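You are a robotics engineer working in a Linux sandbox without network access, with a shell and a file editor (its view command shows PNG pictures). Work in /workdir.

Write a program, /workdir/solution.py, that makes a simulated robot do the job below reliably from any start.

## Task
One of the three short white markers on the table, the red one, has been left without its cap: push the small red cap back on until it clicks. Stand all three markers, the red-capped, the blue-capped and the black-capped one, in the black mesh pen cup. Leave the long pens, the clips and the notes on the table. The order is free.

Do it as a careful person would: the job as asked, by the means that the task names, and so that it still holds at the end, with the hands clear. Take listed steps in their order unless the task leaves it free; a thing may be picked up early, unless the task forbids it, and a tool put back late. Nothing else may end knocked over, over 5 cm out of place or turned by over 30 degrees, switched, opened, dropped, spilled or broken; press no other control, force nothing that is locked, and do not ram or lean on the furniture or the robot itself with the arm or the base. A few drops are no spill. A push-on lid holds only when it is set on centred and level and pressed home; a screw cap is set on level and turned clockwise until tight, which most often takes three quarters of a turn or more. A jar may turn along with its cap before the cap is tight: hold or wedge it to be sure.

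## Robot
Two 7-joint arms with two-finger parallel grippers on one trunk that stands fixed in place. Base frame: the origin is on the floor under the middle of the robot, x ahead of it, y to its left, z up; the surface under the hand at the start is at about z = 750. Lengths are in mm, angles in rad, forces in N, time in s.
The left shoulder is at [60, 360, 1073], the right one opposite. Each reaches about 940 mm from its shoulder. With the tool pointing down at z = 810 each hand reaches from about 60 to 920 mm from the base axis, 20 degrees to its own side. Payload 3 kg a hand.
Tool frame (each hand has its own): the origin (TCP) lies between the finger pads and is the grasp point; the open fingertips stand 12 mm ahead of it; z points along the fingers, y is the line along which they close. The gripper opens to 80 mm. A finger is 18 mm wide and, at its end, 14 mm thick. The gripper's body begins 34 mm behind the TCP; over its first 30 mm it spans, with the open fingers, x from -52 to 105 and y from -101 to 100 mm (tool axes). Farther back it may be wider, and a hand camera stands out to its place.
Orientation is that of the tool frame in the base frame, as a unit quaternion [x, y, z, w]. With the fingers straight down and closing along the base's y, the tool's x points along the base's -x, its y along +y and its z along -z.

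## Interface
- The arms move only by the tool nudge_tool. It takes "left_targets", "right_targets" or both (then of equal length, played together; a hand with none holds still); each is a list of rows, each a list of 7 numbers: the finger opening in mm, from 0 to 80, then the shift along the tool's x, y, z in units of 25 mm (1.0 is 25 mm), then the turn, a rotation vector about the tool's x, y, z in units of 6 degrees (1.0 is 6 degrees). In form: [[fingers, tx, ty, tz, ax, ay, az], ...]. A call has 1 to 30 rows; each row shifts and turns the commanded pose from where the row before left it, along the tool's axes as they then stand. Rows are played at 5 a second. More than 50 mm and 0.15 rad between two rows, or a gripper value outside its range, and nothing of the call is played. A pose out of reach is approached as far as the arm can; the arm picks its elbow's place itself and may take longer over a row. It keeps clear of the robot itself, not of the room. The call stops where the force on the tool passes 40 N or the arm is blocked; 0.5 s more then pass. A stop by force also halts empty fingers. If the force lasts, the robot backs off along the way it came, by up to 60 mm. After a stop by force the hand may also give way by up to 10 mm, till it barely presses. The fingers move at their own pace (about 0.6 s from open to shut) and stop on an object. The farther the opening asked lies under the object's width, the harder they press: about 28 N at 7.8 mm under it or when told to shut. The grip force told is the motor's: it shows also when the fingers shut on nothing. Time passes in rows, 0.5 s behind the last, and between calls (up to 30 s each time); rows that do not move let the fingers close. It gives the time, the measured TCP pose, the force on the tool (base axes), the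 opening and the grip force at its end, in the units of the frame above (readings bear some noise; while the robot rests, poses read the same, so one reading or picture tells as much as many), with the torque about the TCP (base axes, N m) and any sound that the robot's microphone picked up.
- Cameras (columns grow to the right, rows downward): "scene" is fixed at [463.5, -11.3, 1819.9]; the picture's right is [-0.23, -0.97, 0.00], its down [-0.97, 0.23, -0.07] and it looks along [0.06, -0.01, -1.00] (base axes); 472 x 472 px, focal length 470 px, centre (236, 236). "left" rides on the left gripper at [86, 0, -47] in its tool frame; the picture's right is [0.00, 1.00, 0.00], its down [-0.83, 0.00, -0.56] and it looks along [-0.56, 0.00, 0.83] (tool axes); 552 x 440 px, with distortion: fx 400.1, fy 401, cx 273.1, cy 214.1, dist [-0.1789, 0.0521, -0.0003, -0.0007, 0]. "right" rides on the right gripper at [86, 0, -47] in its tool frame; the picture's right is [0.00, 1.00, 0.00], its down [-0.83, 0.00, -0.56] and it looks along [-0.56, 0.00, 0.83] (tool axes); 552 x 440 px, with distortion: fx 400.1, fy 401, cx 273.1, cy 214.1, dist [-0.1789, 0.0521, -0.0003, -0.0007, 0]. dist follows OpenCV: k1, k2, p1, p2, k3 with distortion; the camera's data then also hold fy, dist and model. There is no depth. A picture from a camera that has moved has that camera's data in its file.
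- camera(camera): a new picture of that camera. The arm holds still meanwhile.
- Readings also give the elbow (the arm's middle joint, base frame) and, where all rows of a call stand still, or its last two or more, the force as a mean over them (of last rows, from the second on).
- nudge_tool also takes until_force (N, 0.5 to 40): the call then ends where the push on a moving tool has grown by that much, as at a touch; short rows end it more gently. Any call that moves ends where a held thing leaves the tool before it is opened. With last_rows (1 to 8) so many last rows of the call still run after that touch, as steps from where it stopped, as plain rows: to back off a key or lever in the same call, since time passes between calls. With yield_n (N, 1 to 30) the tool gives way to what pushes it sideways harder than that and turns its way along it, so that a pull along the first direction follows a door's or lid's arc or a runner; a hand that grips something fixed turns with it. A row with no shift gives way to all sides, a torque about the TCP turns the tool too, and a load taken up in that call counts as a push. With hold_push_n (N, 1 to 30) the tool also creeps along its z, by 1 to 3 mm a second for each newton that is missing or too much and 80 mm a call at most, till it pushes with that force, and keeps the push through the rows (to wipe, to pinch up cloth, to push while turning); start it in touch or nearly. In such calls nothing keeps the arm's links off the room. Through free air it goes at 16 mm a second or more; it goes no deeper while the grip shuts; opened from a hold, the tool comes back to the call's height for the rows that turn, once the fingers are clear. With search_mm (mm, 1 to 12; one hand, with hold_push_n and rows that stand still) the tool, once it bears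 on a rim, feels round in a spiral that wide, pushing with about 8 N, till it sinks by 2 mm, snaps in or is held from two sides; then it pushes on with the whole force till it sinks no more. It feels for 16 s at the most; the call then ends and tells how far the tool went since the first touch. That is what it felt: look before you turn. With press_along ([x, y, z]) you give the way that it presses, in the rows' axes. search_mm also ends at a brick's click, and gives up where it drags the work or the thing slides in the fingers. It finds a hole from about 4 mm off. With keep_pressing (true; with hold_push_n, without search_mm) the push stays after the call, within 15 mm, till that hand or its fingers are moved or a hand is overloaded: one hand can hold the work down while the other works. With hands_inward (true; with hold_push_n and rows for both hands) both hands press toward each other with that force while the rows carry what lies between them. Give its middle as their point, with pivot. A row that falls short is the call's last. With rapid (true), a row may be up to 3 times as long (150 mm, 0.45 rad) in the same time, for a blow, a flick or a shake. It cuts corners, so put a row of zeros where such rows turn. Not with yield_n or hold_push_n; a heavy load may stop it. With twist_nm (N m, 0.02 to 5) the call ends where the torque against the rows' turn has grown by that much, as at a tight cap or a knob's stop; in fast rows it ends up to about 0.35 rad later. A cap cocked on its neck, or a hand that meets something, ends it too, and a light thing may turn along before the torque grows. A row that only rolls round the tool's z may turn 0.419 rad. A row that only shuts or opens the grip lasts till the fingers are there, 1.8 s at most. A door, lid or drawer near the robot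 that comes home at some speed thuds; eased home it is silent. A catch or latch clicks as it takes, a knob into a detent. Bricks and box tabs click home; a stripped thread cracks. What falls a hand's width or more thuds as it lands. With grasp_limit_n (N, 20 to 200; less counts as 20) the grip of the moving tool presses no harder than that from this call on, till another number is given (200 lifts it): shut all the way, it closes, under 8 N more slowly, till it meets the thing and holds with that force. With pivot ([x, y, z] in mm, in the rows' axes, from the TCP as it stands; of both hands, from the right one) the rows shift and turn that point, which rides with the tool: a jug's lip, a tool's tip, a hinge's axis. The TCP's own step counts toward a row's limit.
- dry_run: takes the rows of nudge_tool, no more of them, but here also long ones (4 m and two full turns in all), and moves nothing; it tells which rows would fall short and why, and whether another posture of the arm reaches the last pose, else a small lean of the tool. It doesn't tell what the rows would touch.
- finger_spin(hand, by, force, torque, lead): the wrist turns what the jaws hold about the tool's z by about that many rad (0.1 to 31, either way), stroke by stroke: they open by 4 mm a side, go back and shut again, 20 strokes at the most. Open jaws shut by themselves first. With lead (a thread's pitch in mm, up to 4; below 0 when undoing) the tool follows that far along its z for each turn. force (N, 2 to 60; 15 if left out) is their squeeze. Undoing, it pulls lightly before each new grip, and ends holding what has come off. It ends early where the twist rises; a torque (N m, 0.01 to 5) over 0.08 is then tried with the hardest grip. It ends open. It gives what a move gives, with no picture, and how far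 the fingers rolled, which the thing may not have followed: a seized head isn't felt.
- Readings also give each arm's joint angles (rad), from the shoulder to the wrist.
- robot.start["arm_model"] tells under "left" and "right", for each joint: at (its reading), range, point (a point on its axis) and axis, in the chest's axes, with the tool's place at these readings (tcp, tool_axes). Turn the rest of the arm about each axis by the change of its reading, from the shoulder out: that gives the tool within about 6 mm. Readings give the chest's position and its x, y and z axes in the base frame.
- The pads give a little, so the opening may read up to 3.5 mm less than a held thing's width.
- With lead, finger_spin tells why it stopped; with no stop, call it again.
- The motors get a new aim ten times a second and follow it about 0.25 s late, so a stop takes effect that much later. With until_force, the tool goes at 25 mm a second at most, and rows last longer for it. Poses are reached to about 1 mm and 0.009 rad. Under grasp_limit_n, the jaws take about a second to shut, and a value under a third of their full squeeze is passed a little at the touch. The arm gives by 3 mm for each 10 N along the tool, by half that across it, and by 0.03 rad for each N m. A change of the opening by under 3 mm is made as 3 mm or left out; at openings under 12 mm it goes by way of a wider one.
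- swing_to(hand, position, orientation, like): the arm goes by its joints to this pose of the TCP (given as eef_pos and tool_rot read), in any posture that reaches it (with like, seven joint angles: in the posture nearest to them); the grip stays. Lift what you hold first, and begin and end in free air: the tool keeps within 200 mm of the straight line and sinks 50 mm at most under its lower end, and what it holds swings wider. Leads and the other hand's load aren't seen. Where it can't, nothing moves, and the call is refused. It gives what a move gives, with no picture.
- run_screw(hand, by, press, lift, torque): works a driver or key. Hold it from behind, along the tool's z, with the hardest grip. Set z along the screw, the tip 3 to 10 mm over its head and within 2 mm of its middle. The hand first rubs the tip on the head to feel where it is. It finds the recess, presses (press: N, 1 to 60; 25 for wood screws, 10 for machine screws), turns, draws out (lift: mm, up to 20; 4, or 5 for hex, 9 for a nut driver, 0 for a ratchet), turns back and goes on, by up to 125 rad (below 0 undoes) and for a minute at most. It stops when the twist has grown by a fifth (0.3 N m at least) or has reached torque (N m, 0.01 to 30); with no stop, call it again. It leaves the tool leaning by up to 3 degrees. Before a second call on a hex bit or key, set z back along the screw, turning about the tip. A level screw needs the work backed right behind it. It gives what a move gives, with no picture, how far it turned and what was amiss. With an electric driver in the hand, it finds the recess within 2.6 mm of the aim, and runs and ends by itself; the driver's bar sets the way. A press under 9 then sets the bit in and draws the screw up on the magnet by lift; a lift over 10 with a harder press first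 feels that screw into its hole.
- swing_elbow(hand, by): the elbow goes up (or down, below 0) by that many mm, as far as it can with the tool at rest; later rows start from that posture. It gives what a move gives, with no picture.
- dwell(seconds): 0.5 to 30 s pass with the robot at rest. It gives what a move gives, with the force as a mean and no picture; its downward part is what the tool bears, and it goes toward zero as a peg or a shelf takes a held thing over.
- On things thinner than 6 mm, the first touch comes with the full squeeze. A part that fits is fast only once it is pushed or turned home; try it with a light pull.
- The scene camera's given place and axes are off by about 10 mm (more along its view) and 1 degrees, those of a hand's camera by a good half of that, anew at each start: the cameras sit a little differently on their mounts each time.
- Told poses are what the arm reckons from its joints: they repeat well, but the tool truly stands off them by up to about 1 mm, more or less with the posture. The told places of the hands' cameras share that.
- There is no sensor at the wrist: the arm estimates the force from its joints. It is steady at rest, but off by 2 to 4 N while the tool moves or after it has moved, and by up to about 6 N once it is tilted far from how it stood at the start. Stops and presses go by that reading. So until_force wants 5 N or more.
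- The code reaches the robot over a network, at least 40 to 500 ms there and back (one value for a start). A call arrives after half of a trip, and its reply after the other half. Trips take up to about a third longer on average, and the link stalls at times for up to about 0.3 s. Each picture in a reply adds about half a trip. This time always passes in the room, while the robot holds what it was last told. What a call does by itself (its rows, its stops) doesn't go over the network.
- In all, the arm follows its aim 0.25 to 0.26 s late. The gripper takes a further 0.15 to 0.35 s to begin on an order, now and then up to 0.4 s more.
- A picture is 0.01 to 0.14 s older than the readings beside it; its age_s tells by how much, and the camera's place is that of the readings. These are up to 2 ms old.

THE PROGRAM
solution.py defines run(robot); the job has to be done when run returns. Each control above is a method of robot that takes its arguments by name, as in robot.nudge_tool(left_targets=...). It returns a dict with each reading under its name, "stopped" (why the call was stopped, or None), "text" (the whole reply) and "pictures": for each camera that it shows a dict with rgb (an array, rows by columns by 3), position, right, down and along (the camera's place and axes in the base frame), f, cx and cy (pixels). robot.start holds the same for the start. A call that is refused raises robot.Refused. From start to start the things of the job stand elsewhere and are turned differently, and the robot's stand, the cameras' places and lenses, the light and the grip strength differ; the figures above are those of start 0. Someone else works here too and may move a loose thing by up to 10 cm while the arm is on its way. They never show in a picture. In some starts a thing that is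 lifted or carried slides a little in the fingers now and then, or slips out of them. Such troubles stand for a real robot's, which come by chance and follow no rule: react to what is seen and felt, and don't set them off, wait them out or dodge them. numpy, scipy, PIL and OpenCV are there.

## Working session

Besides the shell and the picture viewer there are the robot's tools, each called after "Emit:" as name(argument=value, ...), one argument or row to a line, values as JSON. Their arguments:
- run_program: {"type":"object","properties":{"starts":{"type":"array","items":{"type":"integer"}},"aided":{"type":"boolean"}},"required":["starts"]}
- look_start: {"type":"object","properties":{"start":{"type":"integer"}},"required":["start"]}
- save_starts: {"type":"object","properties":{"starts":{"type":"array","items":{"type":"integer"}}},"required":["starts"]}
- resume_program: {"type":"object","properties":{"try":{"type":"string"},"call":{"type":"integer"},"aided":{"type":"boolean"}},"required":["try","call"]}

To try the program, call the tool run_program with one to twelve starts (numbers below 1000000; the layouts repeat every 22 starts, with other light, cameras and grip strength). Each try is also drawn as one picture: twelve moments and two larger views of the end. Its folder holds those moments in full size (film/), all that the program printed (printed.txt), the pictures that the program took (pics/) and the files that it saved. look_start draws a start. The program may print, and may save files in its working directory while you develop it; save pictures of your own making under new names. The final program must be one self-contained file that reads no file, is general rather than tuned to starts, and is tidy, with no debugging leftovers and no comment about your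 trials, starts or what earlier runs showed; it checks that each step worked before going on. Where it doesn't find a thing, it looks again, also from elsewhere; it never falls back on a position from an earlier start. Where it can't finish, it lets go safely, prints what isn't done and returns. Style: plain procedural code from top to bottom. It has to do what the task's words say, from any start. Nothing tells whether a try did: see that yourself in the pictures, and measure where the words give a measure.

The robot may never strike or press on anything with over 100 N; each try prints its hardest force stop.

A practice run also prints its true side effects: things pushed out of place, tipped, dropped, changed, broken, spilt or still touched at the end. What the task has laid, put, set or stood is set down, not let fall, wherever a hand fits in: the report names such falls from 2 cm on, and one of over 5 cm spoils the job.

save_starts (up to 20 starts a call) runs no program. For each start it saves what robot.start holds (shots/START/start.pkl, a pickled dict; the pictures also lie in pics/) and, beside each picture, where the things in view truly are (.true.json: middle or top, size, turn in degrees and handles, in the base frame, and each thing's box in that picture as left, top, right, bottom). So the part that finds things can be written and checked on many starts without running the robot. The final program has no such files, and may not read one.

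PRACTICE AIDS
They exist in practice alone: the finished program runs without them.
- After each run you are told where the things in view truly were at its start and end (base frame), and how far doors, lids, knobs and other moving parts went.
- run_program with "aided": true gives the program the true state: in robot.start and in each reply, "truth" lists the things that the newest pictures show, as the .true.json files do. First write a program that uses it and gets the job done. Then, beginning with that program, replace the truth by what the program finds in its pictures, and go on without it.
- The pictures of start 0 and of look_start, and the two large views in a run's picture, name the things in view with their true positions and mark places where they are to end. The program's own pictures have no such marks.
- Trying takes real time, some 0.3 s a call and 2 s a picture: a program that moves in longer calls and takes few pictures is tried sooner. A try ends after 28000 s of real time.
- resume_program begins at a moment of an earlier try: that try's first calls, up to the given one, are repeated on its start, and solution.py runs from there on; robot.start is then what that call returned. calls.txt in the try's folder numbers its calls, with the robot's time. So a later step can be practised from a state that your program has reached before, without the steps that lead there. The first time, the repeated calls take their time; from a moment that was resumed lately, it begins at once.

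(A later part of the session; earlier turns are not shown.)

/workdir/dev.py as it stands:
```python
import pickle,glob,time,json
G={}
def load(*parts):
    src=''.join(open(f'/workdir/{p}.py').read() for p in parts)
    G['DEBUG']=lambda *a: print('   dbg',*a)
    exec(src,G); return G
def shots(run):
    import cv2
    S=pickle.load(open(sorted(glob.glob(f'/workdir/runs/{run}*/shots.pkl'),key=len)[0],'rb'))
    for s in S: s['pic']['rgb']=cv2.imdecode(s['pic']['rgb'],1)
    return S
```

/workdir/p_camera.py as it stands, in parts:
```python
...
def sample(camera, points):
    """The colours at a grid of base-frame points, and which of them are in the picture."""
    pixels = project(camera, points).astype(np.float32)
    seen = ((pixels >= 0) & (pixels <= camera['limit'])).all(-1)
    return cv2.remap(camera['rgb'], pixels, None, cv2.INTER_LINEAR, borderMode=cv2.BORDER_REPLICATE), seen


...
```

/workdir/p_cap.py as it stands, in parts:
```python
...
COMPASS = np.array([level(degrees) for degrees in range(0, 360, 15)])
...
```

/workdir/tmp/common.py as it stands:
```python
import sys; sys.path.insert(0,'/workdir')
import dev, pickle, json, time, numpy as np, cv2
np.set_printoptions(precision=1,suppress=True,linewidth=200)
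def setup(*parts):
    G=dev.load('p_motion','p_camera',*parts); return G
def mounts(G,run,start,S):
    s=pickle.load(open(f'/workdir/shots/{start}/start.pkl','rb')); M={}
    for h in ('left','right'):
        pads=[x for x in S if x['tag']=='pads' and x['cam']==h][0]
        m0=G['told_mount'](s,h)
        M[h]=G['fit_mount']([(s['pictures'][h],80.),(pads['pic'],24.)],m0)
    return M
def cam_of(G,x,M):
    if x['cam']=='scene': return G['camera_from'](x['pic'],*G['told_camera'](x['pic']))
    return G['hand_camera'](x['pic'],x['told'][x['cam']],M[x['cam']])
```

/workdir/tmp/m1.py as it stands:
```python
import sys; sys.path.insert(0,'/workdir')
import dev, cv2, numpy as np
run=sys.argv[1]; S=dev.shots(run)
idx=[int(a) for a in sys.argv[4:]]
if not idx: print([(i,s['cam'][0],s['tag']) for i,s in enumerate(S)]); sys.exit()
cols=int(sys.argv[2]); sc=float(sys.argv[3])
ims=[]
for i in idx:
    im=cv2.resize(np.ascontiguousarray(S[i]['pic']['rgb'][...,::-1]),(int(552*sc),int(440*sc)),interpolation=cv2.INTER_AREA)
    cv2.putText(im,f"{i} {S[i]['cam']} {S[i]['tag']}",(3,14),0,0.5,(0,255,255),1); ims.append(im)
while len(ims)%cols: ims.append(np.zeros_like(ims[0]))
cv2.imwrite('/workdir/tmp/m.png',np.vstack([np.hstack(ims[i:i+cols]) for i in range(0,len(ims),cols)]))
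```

Emit:
run_program(
  starts=[1],
  aided=true,
)

```text
start 1: the program ran to its end; ended at 334 s after 158 calls; force stops 0; side effects: none; picture: runs/010_start1/film.png
truly, at the start (base frame, mm): red marker middle [809.0, -156.0, 755.0], turned 15.0 degrees; pen cup middle [723.0, 290.0, 799.0], turned -38.0 degrees; blue marker middle [469.0, -135.0, 755.0], turned 0.0 degrees; black marker middle [543.0, 129.0, 755.0], turned -30.0 degrees; gel pen middle [638.0, -241.0, 755.0], turned 113.0 degrees; black pen button middle [571.0, -271.0, 756.0], slid to -0.0 (shut 0.0, open 7.0); memo note middle [607.0, -257.0, 750.0], its own corners [[588.0, -307.0, 750.0], [657.0, -276.0, 750.0], [627.0, -207.0, 750.0], [557.0, -238.0, 750.0]], 100% lying open; medium pink clip jaw middle [654.0, -214.0, 756.0], turned to -0.0 degrees (shut 0.0, open 36.0); black pen button middle [684.0, -187.0, 767.0], slid to -0.0 (shut 0.0, open 7.0); medium binder clip middle [653.0, -215.0, 753.0], turned 58.0 degrees; large green clip jaw middle [722.0, -260.0, 758.0], turned to -0.0 degrees (shut 0.0, open 36.0); memo note middle [696.0, -270.0, 750.0], its own corners [[735.0, -234.0, 750.0], [659.0, -231.0, 750.0], [657.0, -307.0, 750.0], [733.0, -310.0, 750.0]], 100% lying open; black pen refill middle [700.0, -218.0, 756.0], slid to -0.0 (shut 0.0, open 7.0); upper medium pink clip handle middle [666.0, -195.0, 754.0], turned to -0.0 degrees (shut 0.0, open 163.0); upper large green clip handle middle [712.0, -233.0, 754.0], turned to -0.0 degrees (shut 0.0, open 162.0); large binder clip middle [722.0, -261.0, 754.0], turned 110.0 degrees
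truly, at the end (base frame, mm): red marker middle [700.0, 279.0, 799.0], turned 143.0 degrees; pen cup middle [718.0, 290.0, 799.0], turned -37.0 degrees; blue marker middle [700.0, 301.0, 798.0], turned 157.0 degrees; black marker middle [698.0, 290.0, 798.0], turned -161.0 degrees; black pen button middle [571.0, -271.0, 756.0], slid to -0.0 (shut 0.0, open 7.0); marker cap middle [685.0, 299.0, 834.0], turned 157.0 degrees; marker cap middle [684.0, 289.0, 835.0], turned -161.0 degrees; marker cap middle [686.0, 279.0, 835.0], turned 170.0 degrees; memo note middle [607.0, -257.0, 750.0], its own corners [[588.0, -307.0, 750.0], [657.0, -276.0, 750.0], [627.0, -207.0, 750.0], [557.0, -238.0, 750.0]], 100% lying open; gel pen middle [638.0, -241.0, 755.0], turned 113.0 degrees; storage box middle [728.0, -439.0, 798.0], turned -87.0 degrees; storage box lid middle [737.0, -584.0, 827.0], turned to 182.3 degrees (shut 0.0, open 182.0); medium pink clip jaw middle [654.0, -214.0, 756.0], turned to -0.0 degrees (shut 0.0, open 36.0); medium binder clip middle [653.0, -215.0, 753.0], turned 58.0 degrees; memo note middle [696.0, -270.0, 750.0], its own corners [[735.0, -234.0, 750.0], [659.0, -231.0, 750.0], [657.0, -307.0, 750.0], [733.0, -310.0, 750.0]], 100% lying open; memo note middle [596.0, -155.0, 750.0], its own corners [[628.0, -198.0, 750.0], [639.0, -123.0, 750.0], [564.0, -111.0, 750.0], [552.0, -186.0, 750.0]], 100% lying open
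truly, parts that move: black pen button slides from 0 (shut) to 7 (open) mm: -0 at the start, -0 to -0 on the way, -0 at the end; medium pink clip jaw turns from 0 (shut) to 36 (open) degrees: -0 at the start, -0 to -0 on the way, -0 at the end; large green clip jaw turns from 0 (shut) to 36 (open) degrees: -0 at the start, -0 to -0 on the way, -0 at the end; black pen refill slides from 0 (shut) to 7 (open) mm: -0 at the start, -0 to -0 on the way, -0 at the end; upper medium pink clip handle turns from 0 (shut) to 163 (open) degrees: -0 at the start, -0 to -0 on the way, -0 at the end; upper large green clip handle turns from 0 (shut) to 162 (open) degrees: -0 at the start, -0 to -0 on the way, -0 at the end; storage box lid turns from 0 (shut) to 182 (open) degrees: 182.3 at the start, 182.3 to 182.3 on the way, 182.3 at the end; clear pen refill slides from 0 (shut) to 7 (open) mm: -0 at the start, -0 to -0 on the way, -0 at the end
All three markers are in the cup.
```

```bash
cd /workdir && cat runs/010_start1/printed.txt; sed -e "s/np.float64//g; s/array//g" runs/010_start1/log.txt | grep -v "^  shot" | cut -c1-215 | awk 'NR<=125'
```

```text
All three markers are in the cup.
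1.8 park<calibrate l [399.2 430.  999.5] e [-0.8  0.  -0.5] 0.4 F [-0.2, -0.1, 0.7] w [(23.5, 0.2), (80.1, 0.1)] q7 -0.136  
2.7 set_fingers<calibrate l [399.7 429.5 999.7] e [ 0.5 -0.5  0.2] 0.3 F [-0.3, -0.1, 1.1] w [(23.5, 0.1), (80.1, 0.0)] q7 -0.133  
    mount [ 6.3  0.1 -1.1  0.1 -0.4 -0.6 -0.4] 0.0407261273821678
5.6 park<calibrate r [ 399.9 -429.4  999.3] e [-0.1  0.6 -0.7] 0.3 F [1.0, 0.4, -0.7] w [(23.5, 0.1), (24.1, 0.0)] q7 -0.138  
6.4 set_fingers<calibrate r [ 400.4 -429.1  999.6] e [0.5 0.3 0.3] 0.2 F [1.2, 0.2, -0.3] w [(23.5, 0.0), (24.1, 0.1)] q7 -0.134  
    mount [-1.  -1.4  2.2  0.  -0.5 -0.3 -0. ] 0.03308909383028233
    cup [750. 280. 750.] 0.5 0.22
    cup [752. 283. 750.] 0.49 0.0
13.4 hover_over_cup<search_cup l [717.9 288.3 975.7] e [0.8 1.4 0.1] 0.5 F [-0.8, -1.0, 1.9] w [(23.5, 0.0), (24.1, 0.1)] q7 -3.166  
    cup [727. 293. 750.] 0.5 0.1
    cup [725. 290. 750.] 0.37 0.0
    over cup [752. 283. 750.] [725. 290. 750.] 0.37
14.6 hover_over_cup<search_cup l [691.1 294.3 974.6] e [ 1.   0.6 -1. ] 0.4 F [0.3, -0.5, 1.1] w [(23.5, 0.0), (24.1, 0.1)] q7 -3.182  
    cup [725. 295. 750.] 0.5 0.11
    cup [719. 292. 750.] 0.41 0.0
    over cup [725. 290. 750.] [719. 292. 750.] 0.41
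    in cup {'white': (0.0), 'blue': (0.0), 'red': (0.0)}
    === attempt black {'black': 1, 'blue': 0, 'red': 0} set()
    scene markers [('red', False, ([ 851., -220.,  755.]), 105, 0.95), ('black', True, ([545.,  77., 755.]), 61, 0.97), ('blue', True, ([ 492., -198.,  755.]), 90, 0.96)]
21.3 park<view_place l [ 402.1  430.4 1001. ] e [2.1 0.4 1. ] 0.4 F [0.4, -1.6, 1.1] w [(23.5, 0.0), (24.1, 0.2)] q7 -0.145  
24.9 view_place<search_marker r [541.4  95.1 884.8] e [ 0.1 -1.  -0.2] 0.4 F [0.8, 0.4, -0.4] w [(23.5, 0.1), (24.1, 0.1)] q7 0.134  
    markers [('black', True, ([522.2,  91.3, 755. ]), (60.0), 0.85, True)]
31.5 pick_up_marker r [536.  113.6 884.7] e [-0.1 -0.5 -0.3] 0.3 F [0.0, -0.8, 0.2] w [(23.5, 0.0), (24.1, 0.0)] q7 -2.775  
32.3 pick_up_marker r [535.  114.8 886.2] e [-0.8 -0.   1.2] 0.4 F [-0.3, -0.5, 0.1] w [(23.5, 0.0), (24.1, 0.2)] q7 -2.862  
    markers [('black', True, ([519.9,  90.3, 755. ]), (60.3), 0.9, True)]
34.2 close_on<pick_up_marker r [533.8 113.3 792. ] e [ 0.4 -0.7  0.4] 0.2 F [0.9, -0.5, -0.4] w [(23.5, 0.0), (27.0, 0.1)] q7 -2.78  
36.1 feel<close_on r [533.9 114.  769.3] e [0.5 0.  0.7] 0.1 F [-0.6, -0.9, 0.9] w [(23.5, 0.1), (27.0, 0.1)] q7 -2.758  
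38.0 feel<close_on r [534.  113.2 764.6] e [ 0.1 -0.8  9.3] 0.0 F [0.7, -1.2, 1.7] w [(23.5, 0.1), (27.0, 0.1)] q7 -2.754  stopped in row 6 (right hand): the force on the tool changed by as much as 
39.2 set_fingers<close_on r [534.1 113.2 764.6] e [0.1 0.  0. ] 0.0 F [0.7, -1.2, 1.7] w [(23.5, 0.0), (8.8, 31.3)] q7 -2.754  
    held {'grip': ([ 0. , -0. , 10.1]), 'direction': ([1. , 0. , 0.3]), 'ahead': 70.0, 'pitch': 18.0}
40.5 close_on<pick_up_marker r [533.8 113.2 794.7] e [-0.3  0.   0.1] 0.0 F [0.2, -0.8, -1.6] w [(23.5, 0.1), (8.8, 30.8)] q7 -2.782  
46.7 meet<hand_over r [504.6 -77.7 887.4] e [-0.5 -0.1 -0.2] 0.2 F [-0.8, 0.0, -0.9] w [(23.5, 0.1), (8.8, 31.2)] q7 -0.799  
51.3 meet<hand_over r [ 481.9 -228.6  889.5] e [-0.4  0.1 -0.1] 0.2 F [-0.4, -0.1, -0.2] w [(23.5, 0.1), (8.8, 31.5)] q7 1.105  
53.4 meet<hand_over r [ 482.3 -228.6  849.8] e [-0.   0.1  0.2] 0.4 F [2.0, -1.5, 0.1] w [(23.5, 0.1), (8.8, 31.2)] q7 0.473  
55.6 meet<hand_over l [456.  218.5 936. ] e [-0.4  0.4 -0.2] 0.2 F [0.8, 0.0, 1.3] w [(43.5, 0.1), (8.8, 30.7)] q7 -0.684  
57.3 meet<hand_over r [482.3 -28.4 849.4] e [-0.   0.3 -0.2] 0.4 F [1.4, -3.0, 0.7] w [(43.5, 0.1), (8.8, 30.8)] q7 0.569  
59.5 meet<hand_over l [456.3  69.2 937.2] e [-0.1  1.1  1. ] 0.3 F [1.1, -0.7, -0.1] w [(43.5, 0.0), (8.8, 30.6)] q7 -0.651  
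62.6 feel<meet l [463.   42.8 910.9] e [ 0.2 -1.4 -0.6] 0.2 F [0.4, -0.3, 0.0] w [(43.5, 0.0), (8.8, 31.2)] q7 -0.735  
    slide -3.75
64.7 feel<hand_over l [467.8  23.6 889.1] e [ 0.   0.1 -0.3] 0.0 F [0.9, -0.1, 0.9] w [(43.5, 0.1), (8.8, 31.2)] q7 -0.794  
66.2 set_fingers<hand_over l [467.8  23.6 889.3] e [0.  0.  0.2] 0.0 F [1.0, -0.6, 0.8] w [(9.4, 31.5), (8.8, 31.4)] q7 -0.794  
67.5 set_fingers<hand_over r [482.2 -28.8 849.4] e [0. 0. 0.] 0.0 F [0.5, -1.9, 0.8] w [(9.4, 30.6), (29.9, 0.0)] q7 0.569  
69.9 hand_over r [ 481.2 -199.3  929.7] e [-1.  -0.5  0.3] 0.1 F [0.7, -0.4, -0.5] w [(9.4, 30.8), (29.9, 0.1)] q7 0.609  
74.3 park<hand_over r [ 400.7 -430.1  999.1] e [ 0.7 -0.1 -0.9] 0.5 F [0.7, 0.5, -1.0] w [(9.4, 31.2), (29.9, 0.1)] q7 -0.4  
80.3 hover_over_cup<stand_in_cup l [636.7 235.8 973.6] e [-0.1 -0.3  0.3] 0.1 F [0.9, 0.3, 1.4] w [(9.4, 30.6), (29.9, 0.0)] q7 -2.557  
82.4 hover_over_cup<stand_in_cup l [684.2 295.2 975.3] e [ 0.1 -0.4 -0.3] 0.1 F [-0.7, -1.2, 0.2] w [(9.4, 31.6), (29.9, 0.0)] q7 -3.239  
    cup [724. 287. 750.] 0.5 0.12
    cup [720. 289. 750.] 0.4 0.0
    over cup [719. 292. 750.] [720. 289. 750.] 0.4
83.7 stand_in_cup l [688.2 293.2 966.4] e [1.3 0.6 0.7] 0.3 F [-1.8, -0.6, 0.9] w [(9.4, 31.2), (29.9, 0.0)] q7 -3.252  
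88.9 feel<stand_in_cup l [704.1 290.9 859.5] e [-1.4  0.3  0.1] 0.6 F [0.0, 0.4, 1.1] w [(9.4, 30.8), (29.9, 0.0)] q7 -3.321  
91.8 feel<stand_in_cup l [704.9 291.5 847.8] e [ 0.8  0.6 14.3] 0.0 F [0.4, -0.4, 2.9] w [(9.4, 31.1), (29.9, 0.0)] q7 -3.325  stopped in row 11 (left hand): the force on the tool changed by as much as 
    cup touch True [-2.7  1.2  0.2]
93.0 set_fingers<stand_in_cup l [704.9 291.5 847.8] e [0. 0. 0.] 0.0 F [0.5, -0.4, 2.7] w [(17.3, 0.0), (29.9, 0.0)] q7 -3.325  
94.7 stand_in_cup l [704.7 292.1 892.5] e [-0.2  0.6 -0.3] 0.0 F [0.5, -0.3, 0.3] w [(17.3, 0.1), (29.9, 0.2)] q7 -3.292  
100.6 park<survey l [ 399.9  430.4 1000.2] e [-0.1  0.4  0.2] 0.3 F [0.2, 1.4, 0.7] w [(17.3, 0.0), (29.9, 0.0)] q7 -0.007  
    cup [750. 280. 750.] 0.5 0.22
    cup [752. 283. 750.] 0.49 0.0
107.0 hover_over_cup<search_cup l [717.1 287.  975.5] e [-0.   0.1 -0.1] 0.5 F [-0.6, -0.1, 1.1] w [(17.3, 0.0), (29.9, 0.0)] q7 -3.295  
    cup [727. 288. 750.] 0.49 0.14
    cup [724. 290. 750.] 0.36 0.0
    over cup [752. 283. 750.] [724. 290. 750.] 0.36
108.4 hover_over_cup<search_cup l [690.6 294.3 975.6] e [1.5 0.6 0. ] 0.3 F [0.8, -1.2, 0.4] w [(17.3, 0.0), (29.9, 0.2)] q7 -3.267  
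    cup [724. 290. 750.] 0.5 0.11
    cup [720. 292. 750.] 0.41 0.0
    over cup [724. 290. 750.] [720. 292. 750.] 0.41
    in cup {'white': (187.25), 'blue': (0.0), 'red': (0.0)}
    === attempt blue {'black': 1, 'blue': 1, 'red': 0} {'black'}
    scene markers [('red', False, ([ 851., -220.,  755.]), 105, 0.95), ('blue', True, ([ 491., -198.,  755.]), 90, 0.96)]
114.9 park<view_place l [ 401.8  430.6 1000.4] e [1.8 0.6 0.4] 0.3 F [-0.9, 0.1, 0.7] w [(17.3, 0.0), (29.9, 0.0)] q7 0.0  
117.9 view_place<search_marker r [ 458.4 -163.8  884.7] e [-0.4 -0.8 -0.3] 0.3 F [-0.3, -1.3, 0.0] w [(17.3, 0.1), (29.9, 0.0)] q7 0.065  
    markers [('blue', True, ([ 469.5, -179.9,  755. ]), (90.0), 0.82, True)]
123.2 pick_up_marker r [ 469.6 -151.9  885.3] e [-0.1  0.7  0.3] 0.2 F [-0.6, -1.0, 1.5] w [(17.3, 0.1), (29.9, 0.0)] q7 1.405  
    markers [('blue', True, ([ 469. , -180.1,  755. ]), (90.1), 0.92, True)]
125.1 close_on<pick_up_marker r [ 470.3 -153.5  791.7] e [ 1.1 -0.6  0.1] 0.4 F [-0.4, -1.0, 0.0] w [(17.3, 0.1), (26.9, 0.0)] q7 1.484  
127.0 feel<close_on r [ 469.1 -153.9  768.7] e [-0.1 -1.   0.1] 0.2 F [0.2, -1.4, 1.2] w [(17.3, 0.1), (26.9, 0.0)] q7 1.477  
128.7 feel<close_on r [ 468.6 -154.   764.4] e [-0.5 -0.1  9.7] 0.0 F [-0.2, -1.7, 0.9] w [(17.3, 0.0), (26.9, 0.0)] q7 1.473  stopped in row 5 (right hand): the force on the tool changed by as much as 
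129.9 set_fingers<close_on r [ 468.6 -154.   764.4] e [0. 0. 0.] 0.0 F [0.0, -1.6, 0.7] w [(17.3, 0.0), (9.0, 31.0)] q7 1.473  
    held {'grip': ([ 0.8,  0. , 10.1]), 'direction': ([ 1. , -0. ,  0.3]), 'ahead': 70.0, 'pitch': 18.0}
131.2 close_on<pick_up_marker r [ 467.8 -153.6  794. ] e [-0.8  0.4 -0.4] 0.1 F [-0.2, -1.3, -1.0] w [(17.3, 0.1), (9.0, 31.6)] q7 1.477  
132.9 meet<hand_over r [ 482.7 -229.8  889. ] e [ 0.3 -0.7  0.1] 0.2 F [0.2, 0.7, 0.7] w [(17.3, 0.1), (9.0, 31.0)] q7 1.119  
134.8 meet<hand_over r [ 483.2 -228.4  849.4] e [0.8 0.7 0.5] 0.6 F [0.7, -2.8, 0.5] w [(17.3, 0.0), (9.0, 31.3)] q7 0.532  
137.0 meet<hand_over l [456.8 217.8 936.2] e [ 0.4 -0.3 -0. ] 0.4 F [1.2, -0.7, -0.3] w [(44.4, 0.1), (9.0, 30.5)] q7 -0.604  
138.7 meet<hand_over r [481.5 -29.3 848.4] e [-0.9 -0.2 -0.5] 0.2 F [0.8, -1.1, -0.7] w [(44.4, 0.2), (8.8, 30.8)] q7 0.618  
140.2 meet<hand_over l [455.5  68.3 936.4] e [-0.9  0.2  0.2] 0.4 F [1.1, -0.5, 0.9] w [(44.4, 0.1), (9.0, 30.5)] q7 -0.646  
142.4 feel<meet l [463.   44.1 911.9] e [ 0.2 -0.1  0.4] 0.3 F [1.0, 0.1, 1.0] w [(44.4, 0.0), (9.0, 30.7)] q7 -0.696  
    slide -2.75
144.6 feel<hand_over l [467.3  24.8 890.2] e [ 0.4 -0.1  0.2] 0.0 F [1.5, -0.5, 0.2] w [(44.4, 0.1), (9.0, 30.9)] q7 -0.714  
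146.3 set_fingers<hand_over l [467.2  24.9 890.2] e [-0.1  0.1  0. ] 0.0 F [1.7, -0.1, 0.4] w [(9.4, 30.5), (9.0, 31.4)] q7 -0.714  
147.6 set_fingers<hand_over r [481.6 -28.8 848.6] e [0.1 0.  0. ] 0.6 F [0.9, -1.7, 0.8] w [(9.4, 30.9), (29.9, 0.0)] q7 0.632  
150.1 hand_over r [ 481.1 -200.   927.7] e [-0.5 -1.2 -0.9] 0.0 F [1.1, -0.4, 1.3] w [(9.4, 30.8), (29.9, 0.0)] q7 0.649  
154.3 park<hand_over r [ 399.9 -429.8  998.8] e [-0.1  0.2 -1.2] 0.5 F [0.1, -1.0, 0.3] w [(9.4, 31.6), (29.9, 0.0)] q7 -0.553  
160.4 hover_over_cup<stand_in_cup l [638.4 246.5 973.7] e [-0.   0.   0.4] 0.2 F [0.9, 0.4, 0.7] w [(9.4, 30.9), (29.9, 0.1)] q7 -2.745  
162.5 hover_over_cup<stand_in_cup l [686.7 308.3 976. ] e [ 0.3 -0.2  0.4] 0.4 F [0.6, -1.2, 1.4] w [(9.4, 31.5), (29.9, 0.1)] q7 -3.475  
    cup [725. 287. 750.] 0.5 0.13
    cup [720. 291. 750.] 0.41 0.0
    over cup [720. 292. 750.] [720. 291. 750.] 0.41
163.7 stand_in_cup l [689.9 307.1 965.9] e [ 1.7 -0.3  0.2] 0.2 F [0.1, -0.4, 0.9] w [(9.4, 31.2), (29.9, 0.1)] q7 -3.489  
168.8 feel<stand_in_cup l [706.3 305.4 859.2] e [-0.6 -0.  -0.2] 0.4 F [-0.8, -0.7, 0.5] w [(9.4, 30.6), (29.9, 0.1)] q7 -3.482  
171.8 feel<stand_in_cup l [706.1 305.9 848.2] e [-0.2  0.5 15. ] 0.0 F [-0.1, -0.4, 1.1] w [(9.4, 30.9), (29.9, 0.2)] q7 -3.457  stopped in row 12 (left hand): the force on the tool changed by as much as 
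    cup touch True [-2.8  0.7  0.6]
173.1 set_fingers<stand_in_cup l [706.2 305.9 848.2] e [0.1 0.  0. ] 0.0 F [-0.1, -0.4, 0.9] w [(17.3, 0.2), (29.9, 0.1)] q7 -3.457  
174.7 stand_in_cup l [705.7 306.1 893.5] e [-0.5  0.2  0.3] 0.0 F [0.9, -2.0, 0.1] w [(17.3, 0.2), (29.9, 0.1)] q7 -3.409  
180.6 park<survey l [399.9 428.9 999.6] e [-0.1 -1.1 -0.4] 0.5 F [0.0, 0.4, 1.3] w [(17.3, 0.0), (29.9, 0.1)] q7 0.098  
    cup [745. 285. 750.] 0.47 0.22
    cup [747. 285. 750.] 0.46 0.0
186.9 hover_over_cup<search_cup l [712.5 288.  976.6] e [ 0.4 -0.8  1. ] 0.2 F [-1.8, 0.0, -0.5] w [(17.3, 0.0), (29.9, 0.2)] q7 -3.375  
    cup [722. 290. 750.] 0.47 0.13
    cup [721. 295. 750.] 0.36 0.0
    over cup [747. 285. 750.] [721. 295. 750.] 0.36
188.2 hover_over_cup<search_cup l [686.9 298.2 975.6] e [ 0.8 -0.2  0. ] 0.3 F [0.3, 0.4, 1.9] w [(17.3, 0.0), (29.9, 0.1)] q7 -3.362  
    cup [721. 300. 750.] 0.49 0.14
    cup [717. 295. 750.] 0.41 0.0
    over cup [721. 295. 750.] [717. 295. 750.] 0.41
    in cup {'white': (373.0), 'blue': (238.75), 'red': (0.0)}
    === attempt red {'black': 1, 'blue': 1, 'red': 1} {'black', 'blue'}
    scene markers [('red', False, ([ 851., -220.,  755.]), 105, 0.95)]
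194.7 park<view_place l [400.4 429.9 999.5] e [ 0.4 -0.1 -0.5] 0.4 F [-0.9, -0.4, 1.4] w [(17.3, 0.1), (29.9, 0.0)] q7 0.08  
198.2 view_place<search_marker r [ 804.  -180.   884.7] e [ 0.1 -0.6 -0.3] 0.1 F [-0.2, -0.7, -0.8] w [(17.3, 0.1), (29.9, 0.0)] q7 0.262  
    markers [('red', False, ([ 820.1, -200. ,  755. ]), (104.2), 0.72, True), ('red', False, ([726.6, -90.4, 755. ]), (-23.1), 0.52, True)]
    spot [534. -46. 758.] 0.40786758
202.0 park<view_place r [ 400.4 -429.7  999.4] e [ 0.4  0.3 -0.6] 0.6 F [0.6, -0.4, -0.3] w [(17.3, 0.0), (29.9, 0.1)] q7 -0.574  
206.0 view_place<search_cap l [515.2 -26.8 886.1] e [0.1 1.2 1.1] 0.3 F [-1.4, -1.0, 1.5] w [(17.3, 0.2), (29.9, 0.0)] q7 -0.073  
    spot [512. -32. 758.] 0.5191155
    spot [ 608. -136.  758.] 0.20417929
```

View /workdir/runs/010_start1/film.png

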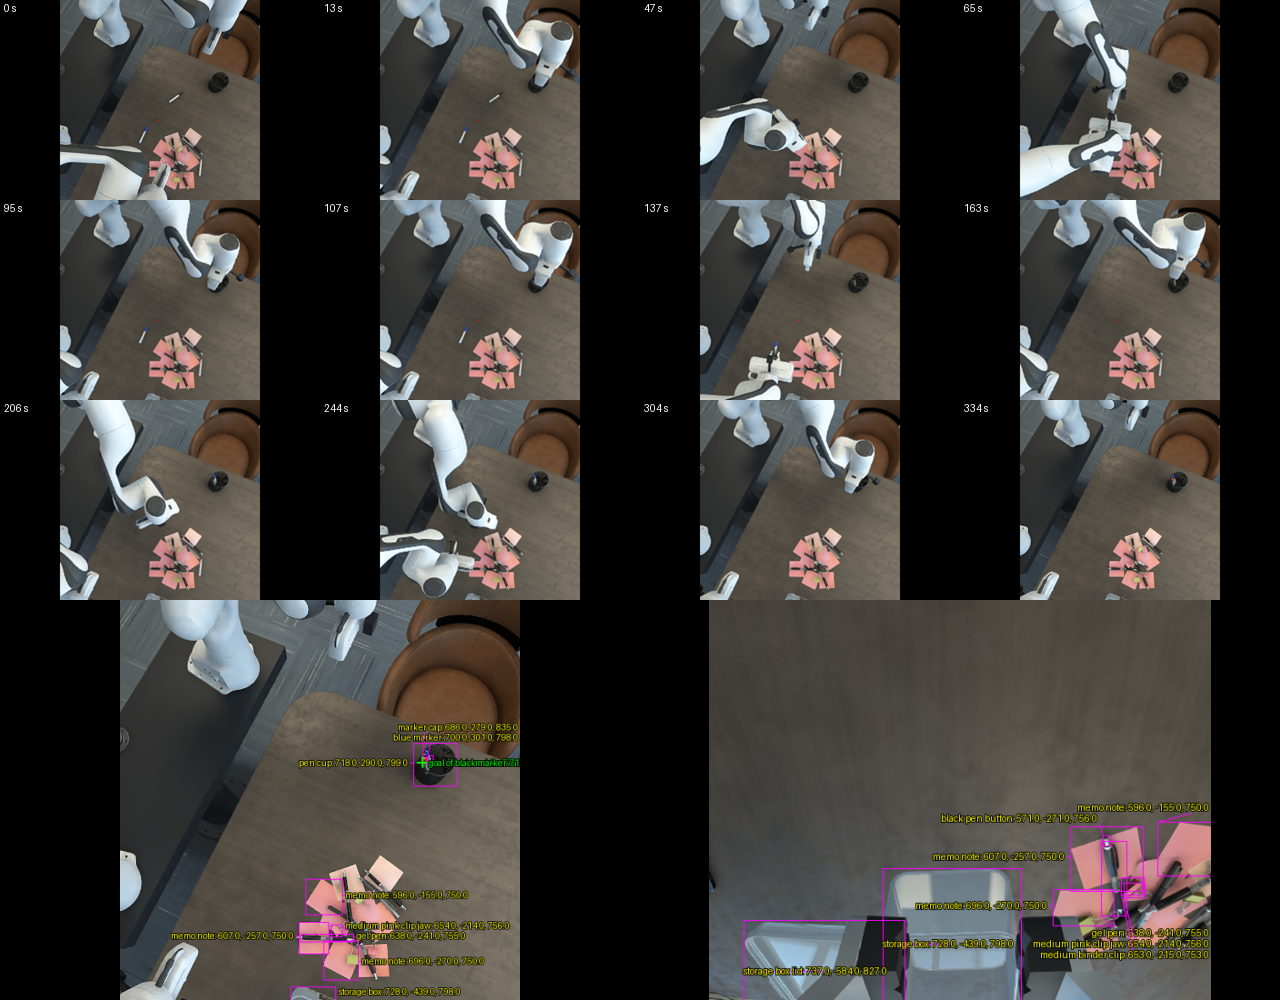

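```bash
cd /workdir && cat > lg.sh <<'E'
#!/bin/bash
sed -e "s/np.float64//g; s/array//g" /workdir/runs/$1/log.txt
E
chmod +x lg.sh; ./lg.sh 010_start1 | grep -v "^  shot" | cut -c1-215 | awk 'NR>125' | grep -v "park<\|    cup \[" ; ./lg.sh 010_start1 | grep "^  shot" | grep -o "shot [0-9]* [a-z]* [a-z_<]*\|'pen cup', [^)]*" | paste -s | cut -c1-2500; python3 -c "
import pickle;s=pickle.load(open('shots/0/start.pkl','rb'));print(s['arm_model']['left']['range'],s['arm_model']['right']['range'])"
```

```text
    spot [ 565. -114.  758.] 0.20239982
    fits [('-180/-1', 0.18, (-0.2)), ('-41/0', 1.5, (-2.3)), ('133/0', 1.51, (-2.2)), ('139/0', 1.46, (-2.2)), ('-47/0', 1.55, (-2.3))]
    cap {'middle': ([510.3, -30.7, 763. ]), 'mouth': ([-0., -0., -1.]), 'error': (0.17555986994148864)}
209.4 view_place<search_cap l [520.1  -9.1 884.1] e [ 0.5  0.9 -0.9] 0.4 F [-1.4, -0.9, -0.3] w [(17.3, 0.1), (29.9, 0.0)] q7 -1.255  
    spot [508.3 -33.7 758. ] 0.5198484
    fits [('-180/-1', 0.18, (-0.2)), ('7/0', 3.92, (-1.8)), ('70/0', 2.99, (-1.8)), ('125/0', 3.22, (-1.8)), ('-173/0', 3.91, (-1.8)), ('-110/0', 2.99, (-1.9)), ('-55/0', 3.22, (-1.9))]
    cap {'middle': ([510. , -30.6, 763. ]), 'mouth': ([-0., -0., -1.]), 'error': (0.18497657578312934)}
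218.1 pick_up_marker r [ 813.6 -175.8  884. ] e [ 0.2 -2.2 -1. ] 0.5 F [0.4, -1.5, 0.1] w [(17.3, 0.0), (29.9, 0.1)] q7 1.588  
    markers [('red', False, ([ 820.4, -199.3,  755. ]), (104.9), 0.9, True)]
220.8 close_on<pick_up_marker r [ 813.9 -174.4  790.4] e [ 0.4 -1.4 -1.2] 0.3 F [-0.5, 0.2, 1.5] w [(17.3, 0.0), (26.0, 0.0)] q7 1.55  
222.7 feel<close_on r [ 813.6 -173.2  768.6] e [ 0.1 -0.2  0. ] 0.0 F [0.1, -1.0, 0.0] w [(17.3, 0.2), (26.0, 0.0)] q7 1.539  
224.7 feel<close_on r [ 814.1 -172.7  764.5] e [0.5 0.5 9.9] 0.0 F [0.9, -0.7, 0.0] w [(17.3, 0.1), (26.0, 0.0)] q7 1.538  stopped in row 7 (right hand): the force on the tool changed by as much as 
225.9 set_fingers<close_on r [ 814.1 -172.6  764.5] e [0.  0.1 0. ] 0.0 F [0.9, -0.7, 0.0] w [(17.3, 0.1), (8.8, 30.5)] q7 1.536  
    held {'grip': ([-0.5, -0. ,  9.8]), 'direction': ([1. , 0. , 0.3]), 'ahead': 62.0, 'pitch': 18.0}
227.4 close_on<pick_up_marker r [ 814.3 -173.1  794.7] e [ 0.2 -0.5  0.2] 0.0 F [-0.7, -1.4, 0.0] w [(17.3, 0.1), (8.8, 30.6)] q7 1.546  
230.8  r [ 468.8 -359.7  883.1] e [-1.2  0.3 -1.9] 0.2 F [0.2, -0.6, -0.6] w [(17.3, 0.1), (8.8, 30.8)] q7 0.86  
234.2 pick_up_cap l [510.1 -30.7 884.7] e [ 0.1 -0.1 -0.3] 0.3 F [-0.2, -0.5, 0.6] w [(34.3, 0.1), (8.8, 30.8)] q7 -0.747  
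    spot [510.  -32.6 758. ] 0.5241249
    fits [('-180/-1', 0.16, (-0.1))]
    cap {'middle': ([510.3, -30.2, 763. ]), 'mouth': ([-0., -0., -1.]), 'error': (0.16079043381750902)}
235.7 pick_up_cap l [510.4 -29.5 810.3] e [0.1 0.7 0.3] 0.2 F [-0.1, -0.5, 2.7] w [(34.3, 0.0), (8.8, 31.0)] q7 -0.754  
    spot [510.3 -36.2 758. ] 0.50663626
    fits [('-180/-1', 0.23, (-0.4))]
    cap {'middle': ([510. , -30.1, 763. ]), 'mouth': ([-0., -0., -1.]), 'error': (0.22678666650954446)}
237.6 close_on<pick_up_cap l [510.7 -29.5 799. ] e [0.7 0.6 0. ] 0.4 F [0.5, -1.6, 1.9] w [(26.4, 0.0), (8.8, 31.3)] q7 -0.756  
239.9 feel<close_on l [510.5 -29.7 771.1] e [0.5 0.4 0.1] 0.0 F [-0.7, -0.6, 1.2] w [(26.4, 0.1), (8.8, 31.3)] q7 -0.75  
241.2 set_fingers<close_on l [510.6 -29.6 771. ] e [ 0.1  0.1 -0.1] 0.0 F [-0.6, -0.6, 1.1] w [(9.9, 31.7), (8.8, 30.8)] q7 -0.75  
    held {'grip': ([-0.4, -0. ,  0. ]), 'direction': ([0., 0., 1.]), 'ahead': 21.0, 'pitch': 0.0}
242.4 close_on<pick_up_cap l [509.8 -29.3 801.2] e [-0.8  0.3  0.2] 0.0 F [0.0, -0.8, -0.4] w [(9.9, 31.4), (8.8, 31.2)] q7 -0.752  
244.1 meet<push_cap_on r [ 482.1 -228.   891.4] e [-0.1  0.2  1.5] 0.5 F [0.3, -0.9, -1.2] w [(9.9, 31.0), (8.8, 31.7)] q7 1.206  
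245.9 meet<push_cap_on r [ 482.1 -227.8  849.5] e [-0.1  0.4 -0.4] 0.5 F [0.6, -0.2, 1.9] w [(9.9, 30.9), (8.8, 31.2)] q7 0.845  
251.0 meet<push_cap_on l [457.8 217.  936.1] e [ 1.6 -0.3  0.6] 0.4 F [2.3, -1.5, 0.7] w [(9.7, 30.6), (8.8, 30.7)] q7 -0.71  
252.9 meet<push_cap_on r [482.8 -28.8 850.8] e [ 0.6 -0.6  0.9] 0.2 F [1.1, -1.6, 1.0] w [(9.7, 31.3), (8.8, 30.6)] q7 0.944  
255.1 meet<push_cap_on l [456.2  68.7 935.5] e [ 0.   1.4 -0. ] 0.1 F [0.3, -0.7, 1.6] w [(9.7, 30.9), (8.8, 30.5)] q7 -0.663  
257.4 feel<meet l [461.6  43.5 910.4] e [-1.   0.1 -0.4] 0.2 F [0.8, -0.4, 0.2] w [(9.7, 30.7), (8.8, 30.9)] q7 -0.756  
    line up [-2.2  1.9 -1.9] [-3.2 -0.9] {'mouth': ([ 9.5, -1.6]), 'width': (9.75)}
259.8 line_up_cap<push_cap_on l [464.5  41.3 910.8] e [-0.1 -0.6  0.7] 0.2 F [1.1, -0.4, 1.5] w [(9.7, 31.1), (8.8, 30.9)] q7 -0.75  
    line up [-0.5  0.1  0.4] [-3.5 -1.1] {'mouth': ([7.8, 0.1]), 'width': (10.25)}
263.3 feel<push_cap_on l [468.7  25.3 894.1] e [ 0.5 -0.8 -0.6] 0.2 F [0.0, -0.5, 0.9] w [(9.7, 30.9), (8.8, 30.9)] q7 -0.806  
264.6 push_cap_on l [469.6  23.8 892.9] e [ 0.5 -0.1  0.2] 0.0 F [1.1, -0.3, 0.5] w [(9.7, 30.8), (8.8, 31.1)] q7 -0.81  
265.9 push_cap_on l [469.7  22.8 892. ] e [-0.3  0.4  0.5] 0.0 F [0.7, 0.6, 0.6] w [(9.7, 31.2), (8.8, 30.9)] q7 -0.813  
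267.1 push_cap_on l [469.8  22.  891. ] e [-0.3  0.6  0.4] 0.1 F [1.0, 2.6, 3.2] w [(9.7, 30.9), (8.8, 31.0)] q7 -0.817  
268.4 push_cap_on l [470.1  20.8 890. ] e [-0.1  0.2  0.4] 0.0 F [0.6, 4.7, 4.9] w [(9.7, 31.1), (8.8, 30.7)] q7 -0.822  
269.7 push_cap_on l [470.7  20.7 889.6] e [0.2 1.3 1. ] 0.2 F [-0.7, 5.9, 7.0] w [(9.7, 30.8), (8.8, 31.2)] q7 -0.827  
270.9 push_cap_on l [471.1  19.7 889. ] e [0.  0.4 0.8] 0.1 F [-1.1, 7.8, 8.1] w [(9.7, 31.5), (8.8, 30.8)] q7 -0.827  
272.2 push_cap_on l [471.7  18.8 887.3] e [ 0.2  0.5 -0.3] 0.1 F [-1.5, 7.8, 10.2] w [(9.7, 30.5), (8.8, 31.3)] q7 -0.831 snap 
273.5 set_fingers<push_cap_on l [471.7  15.  883.5] e [ 0.  -3.8 -3.8] 0.0 F [1.3, -0.2, -0.4] w [(43.7, 0.0), (8.8, 31.3)] q7 -0.845  
275.0 push_cap_on l [461.7  49.  919.4] e [-0.8 -0.1  0.5] 0.1 F [-0.6, -1.5, 1.4] w [(43.7, 0.0), (8.8, 30.8)] q7 -0.723  
275.9 meet<hand_over l [457.1  67.8 935.7] e [ 0.7 -0.3 -0.5] 0.1 F [0.8, -1.4, 0.0] w [(43.7, 0.2), (8.8, 31.3)] q7 -0.648  
277.9 feel<meet l [462.1  44.3 911.9] e [-0.7  0.1  0.4] 0.2 F [2.3, -0.5, 0.8] w [(43.7, 0.1), (8.8, 31.4)] q7 -0.735  
    slide -4.0
280.2 feel<hand_over l [468.7  23.9 890.5] e [0.2 0.3 0.2] 0.0 F [2.0, -0.2, 0.4] w [(43.7, 0.0), (8.8, 31.0)] q7 -0.808  
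282.0 set_fingers<hand_over l [468.7  24.1 890.6] e [0.  0.2 0.1] 0.2 F [1.8, -0.9, 1.3] w [(9.7, 30.9), (8.8, 30.7)] q7 -0.808  
283.3 set_fingers<hand_over r [482.9 -28.2 850.7] e [ 0.1 -0.1  0. ] 0.0 F [0.8, -2.1, 1.3] w [(9.7, 31.1), (29.9, 0.0)] q7 0.944  
285.6 hand_over r [ 483.  -198.3  930.1] e [ 0.1 -0.1 -0.6] 0.2 F [0.3, 0.1, 0.1] w [(9.7, 31.4), (29.9, 0.1)] q7 0.953  
295.9 hover_over_cup<stand_in_cup l [634.2 228.3 973.5] e [-0.3  0.   0.2] 0.6 F [0.3, -2.1, 1.0] w [(9.7, 31.1), (29.9, 0.0)] q7 -2.44  
298.2 hover_over_cup<stand_in_cup l [681.4 285.2 975.8] e [ 0.6 -0.3  0.2] 0.4 F [1.0, -1.4, 1.0] w [(9.7, 31.4), (29.9, 0.1)] q7 -3.129  
    over cup [717. 295. 750.] [717. 296. 750.] 0.41
299.3 stand_in_cup l [683.3 287.2 965.4] e [ 0.7  0.9 -0.3] 0.3 F [-0.8, -0.9, 1.9] w [(9.7, 31.2), (29.9, 0.0)] q7 -3.124  
304.4 feel<stand_in_cup l [701.7 282.9 860. ] e [ 0.5 -1.6  0.6] 0.1 F [-0.9, -2.1, 1.0] w [(9.7, 30.9), (29.9, 0.1)] q7 -3.112  
307.3 feel<stand_in_cup l [701.9 283.  848. ] e [ 0.2  0.1 14. ] 0.1 F [0.7, -0.7, 0.9] w [(9.7, 31.2), (29.9, 0.0)] q7 -3.129  stopped in row 11 (left hand): the force on the tool changed by as much as 
    cup touch True [-1.4 -1.3  0.4]
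308.5 set_fingers<stand_in_cup l [702.  282.9 848. ] e [ 0.1 -0.1  0. ] 0.0 F [0.7, -0.7, 0.6] w [(16.7, 0.1), (29.9, 0.2)] q7 -3.129  
310.2 stand_in_cup l [701.  282.6 892.6] e [-1.  -0.3 -0.4] 0.0 F [0.5, -2.0, 0.0] w [(16.7, 0.1), (29.9, 0.0)] q7 -3.121  
322.6 hover_over_cup<search_cup l [710.  286.7 976.7] e [-0.2  0.7  1.1] 0.3 F [-0.7, 0.8, -0.3] w [(16.7, 0.1), (29.9, 0.0)] q7 -3.187  
    over cup [745. 282. 750.] [718. 292. 750.] 0.36
323.7 hover_over_cup<search_cup l [685.1 296.  975.4] e [ 2.   0.4 -0.2] 0.1 F [-0.7, -1.3, -0.2] w [(16.7, 0.1), (29.9, 0.1)] q7 -3.178  
    over cup [718. 292. 750.] [714. 292. 750.] 0.41
    in cup {'white': (541.0), 'blue': (240.75), 'red': (252.0)}
324.9 set_fingers<clear_hands l [684.6 296.2 975.8] e [1.4 0.5 0.3] 0.2 F [-0.3, -1.2, 0.0] w [(16.7, 0.0), (29.9, 0.0)] q7 -3.178  
326.0 set_fingers<clear_hands l [684.6 296.1 975.8] e [ 0.  -0.1  0. ] 0.0 F [-0.2, -1.2, -0.1] w [(25.7, 0.0), (29.9, 0.1)] q7 -3.178  
326.9 set_fingers<clear_hands r [ 399.9 -430.3  999.3] e [0. 0. 0.] 0.0 F [-0.6, -1.1, 0.0] w [(25.7, 0.0), (29.9, 0.0)] q7 0.305  
327.7 set_fingers<clear_hands r [ 399.9 -430.3  999.3] e [0. 0. 0.] 0.0 F [-0.6, -1.1, -0.1] w [(25.7, 0.1), (29.9, 0.2)] q7 0.305  
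shot 0 left calibrate	'pen cup', [723, 290, 799], -38.0, 0	shot 1 right calibrate	'pen cup', [723, 290, 799], -38.0, 0	shot 2 scene survey	'pen cup', [723, 290, 799], -38.0, 0	shot 3 left hover_over_cup<search_cup	'pen cup', [723, 290, 799], -38.0, 0	shot 4 left hover_over_cup<search_cup	'pen cup', [723, 290, 799], -38.0, 0	shot 5 right search_marker	'pen cup', [723, 290, 799], -38.0, 0	shot 6 right pick_up_marker	'pen cup', [723, 290, 799], -38.0, 0	shot 7 right hand_over	'pen cup', [723, 290, 799], -38.0, 0	shot 8 left hover_over_cup<stand_in_cup	'pen cup', [723, 290, 799], -38.0, 0	shot 9 scene survey	'pen cup', [723, 290, 799], -38.0, 0	shot 10 left hover_over_cup<search_cup	'pen cup', [723, 290, 799], -38.0, 0	shot 11 left hover_over_cup<search_cup	'pen cup', [723, 290, 799], -38.0, 0	shot 12 right search_marker	'pen cup', [723, 290, 799], -38.0, 0	shot 13 right pick_up_marker	'pen cup', [723, 290, 799], -38.0, 0	shot 14 right hand_over	'pen cup', [723, 290, 799], -38.0, 0	shot 15 left hover_over_cup<stand_in_cup	'pen cup', [723, 290, 799], -38.0, 0	shot 16 scene survey	'pen cup', [720, 293, 799], -39.0, 0	shot 17 left hover_over_cup<search_cup	'pen cup', [720, 293, 799], -39.0, 0	shot 18 left hover_over_cup<search_cup	'pen cup', [720, 293, 799], -39.0, 0	shot 19 right search_marker	'pen cup', [720, 293, 799], -39.0, 0	shot 20 left search_cap	'pen cup', [720, 293, 799], -39.0, 0	shot 21 left search_cap	'pen cup', [720, 293, 799], -39.0, 0	shot 22 right pick_up_marker	'pen cup', [720, 293, 799], -39.0, 0	shot 23 left pick_up_cap	'pen cup', [720, 293, 799], -39.0, 0	shot 24 left pick_up_cap	'pen cup', [720, 293, 799], -39.0, 0	shot 25 right line_up_cap<push_cap_on	'pen cup', [720, 293, 799], -39.0, 0	shot 26 left line_up_cap<push_cap_on	'pen cup', [720, 293, 799], -39.0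, 0	shot 27 right line_up_cap<push_cap_on	'pen cup', [720, 293, 799], -39.0, 0	shot 28 left line_up_cap<push_cap_on	'pen cup', [720, 293, 799], -39.0, 0	shot 29 right hand_over	'pen cup', [720, 293, 799], -39.0, 0	shot 30 left hover_over_cup<stand_in_cup	'pen cup', [720, 293, 799], -39.0, 0	shot 31 scene survey	'pen cup', [718, 290, 799], -37.0, 0	shot 32 left hover_over_cup<search_cup	'pen cup', [718, 290, 799], -37.0, 0	shot 33 left hover_over_cup<search_cup	'pen cup', [718, 290, 799], -37.0, 0
[[-2.86234, 2.86234], [-1.72788, 1.72788], [-2.86234, 2.86234], [0.10472, 3.03687], [-2.86234, 2.86234], [-0.57596, 3.12414], [-3.64774, 2.07694]] [[-2.86234, 2.86234], [-1.72788, 1.72788], [-2.86234, 2.86234], [0.10472, 3.03687], [-2.86234, 2.86234], [-0.57596, 3.12414], [-3.64774, 2.07694]]
```

```bash
cd /workdir && python3 tmp/m1.py 010_start1 3 0.9 2 19 22 30 33 25
```

```text
(no output)
```

View /workdir/tmp/m.png

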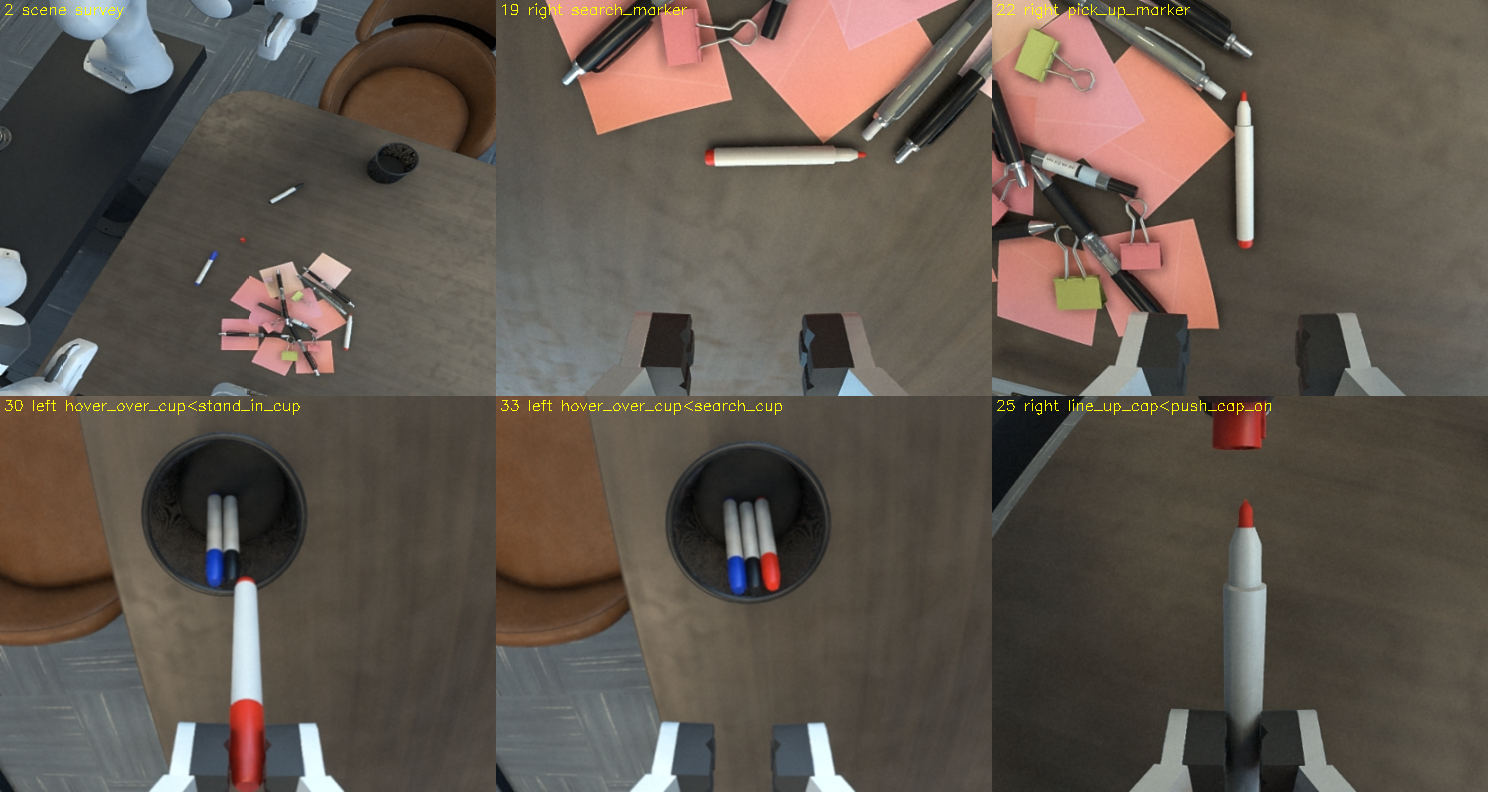

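```bash
cd /workdir && cat >> tmp/common.py <<'E'
def cam2(G,x,masked=True):
    if x['cam']=='scene': return G['camera_from'](x['pic'],*G['told_camera'](x['pic']))
    h=x['cam']; st={'told mount':x['told_mount'],'mount':x['mount'],'pose':{}}
    G['take_picture']=lambda s,n:x['pic']
    c=G['look'](st,h,masked); x['pose']=st['pose'][h]; return c
def true_of(x,name):
    return next((t for t in (x['true'] or []) if t[0]==name),None)
E
cat > tmp/t_cup3.py <<'E'
from common import *
G=setup('p_marker','p_cap'); globals().update(G); G['DEBUG']=lambda *a:None
S=dev.shots('010_start1')
for i,x in enumerate(S):
    if 'hover_over' in x['tag']:
        cam=cam2(G,x); c=np.r_[true_of(x,'pen cup')[1][:2],846.]
        r=np.arange(36,56,.25)
        prof=np.log(sample(cam,c+COMPASS[:,None]*r[None,:,None])[0].mean(-1)+5)
        e=r[np.argmax(gaussian_filter1d(prof,3,axis=1,order=1,mode='nearest'),1)]
        A=np.c_[COMPASS[:,:2],np.ones(24)]
        f=least_squares(lambda v:A@v-e,[0,0,45],loss='soft_l1',f_scale=.3)
        print(i,f.x,np.abs(f.fun).round(1).max(),(cam['place']-c).round())
print(S[-1]['true'])
E
cd tmp; python3 t_cup3.py
```

```text
3 [-1.1  1.3 42.6] 3.1 [ 76. -11. 193.]
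4 [-1.9  1.5 43. ] 3.4 [ 49.  -4. 193.]
8 [-0.7  1.3 42.7] 6.3 [ 42.  -4. 194.]
10 [-1.4  0.9 42.7] 2.9 [ 75. -14. 193.]
11 [-2.3  1.  42.8] 4.0 [ 48.  -4. 193.]
15 [-1.3  1.2 42.8] 3.9 [ 44.  10. 193.]
17 [-0.9  1.5 42.8] 3.5 [ 74. -15. 194.]
18 [-0.9  0.7 42.1] 5.2 [ 48.  -4. 193.]
30 [-0.5  2.6 42.8] 5.6 [ 42. -16. 194.]
32 [-2.   0.8 42.8] 3.3 [ 73. -13. 194.]
33 [-2.2  1.2 43. ] 5.0 [ 48.  -2. 193.]
[('red marker', [700.0, 279.0, 799.0], 143.0, 20), ('pen cup', [718.0, 290.0, 799.0], -37.0, 0), ('blue marker', [700.0, 301.0, 798.0], 157.0, 22), ('black marker', [698.0, 290.0, 798.0], -161.0, 20), ('marker cap', [684.0, 289.0, 835.0], -161.0, 20), ('marker cap', [686.0, 279.0, 835.0], 170.0, 20), ('marker cap', [685.0, 299.0, 834.0], 157.0, 22)]
```

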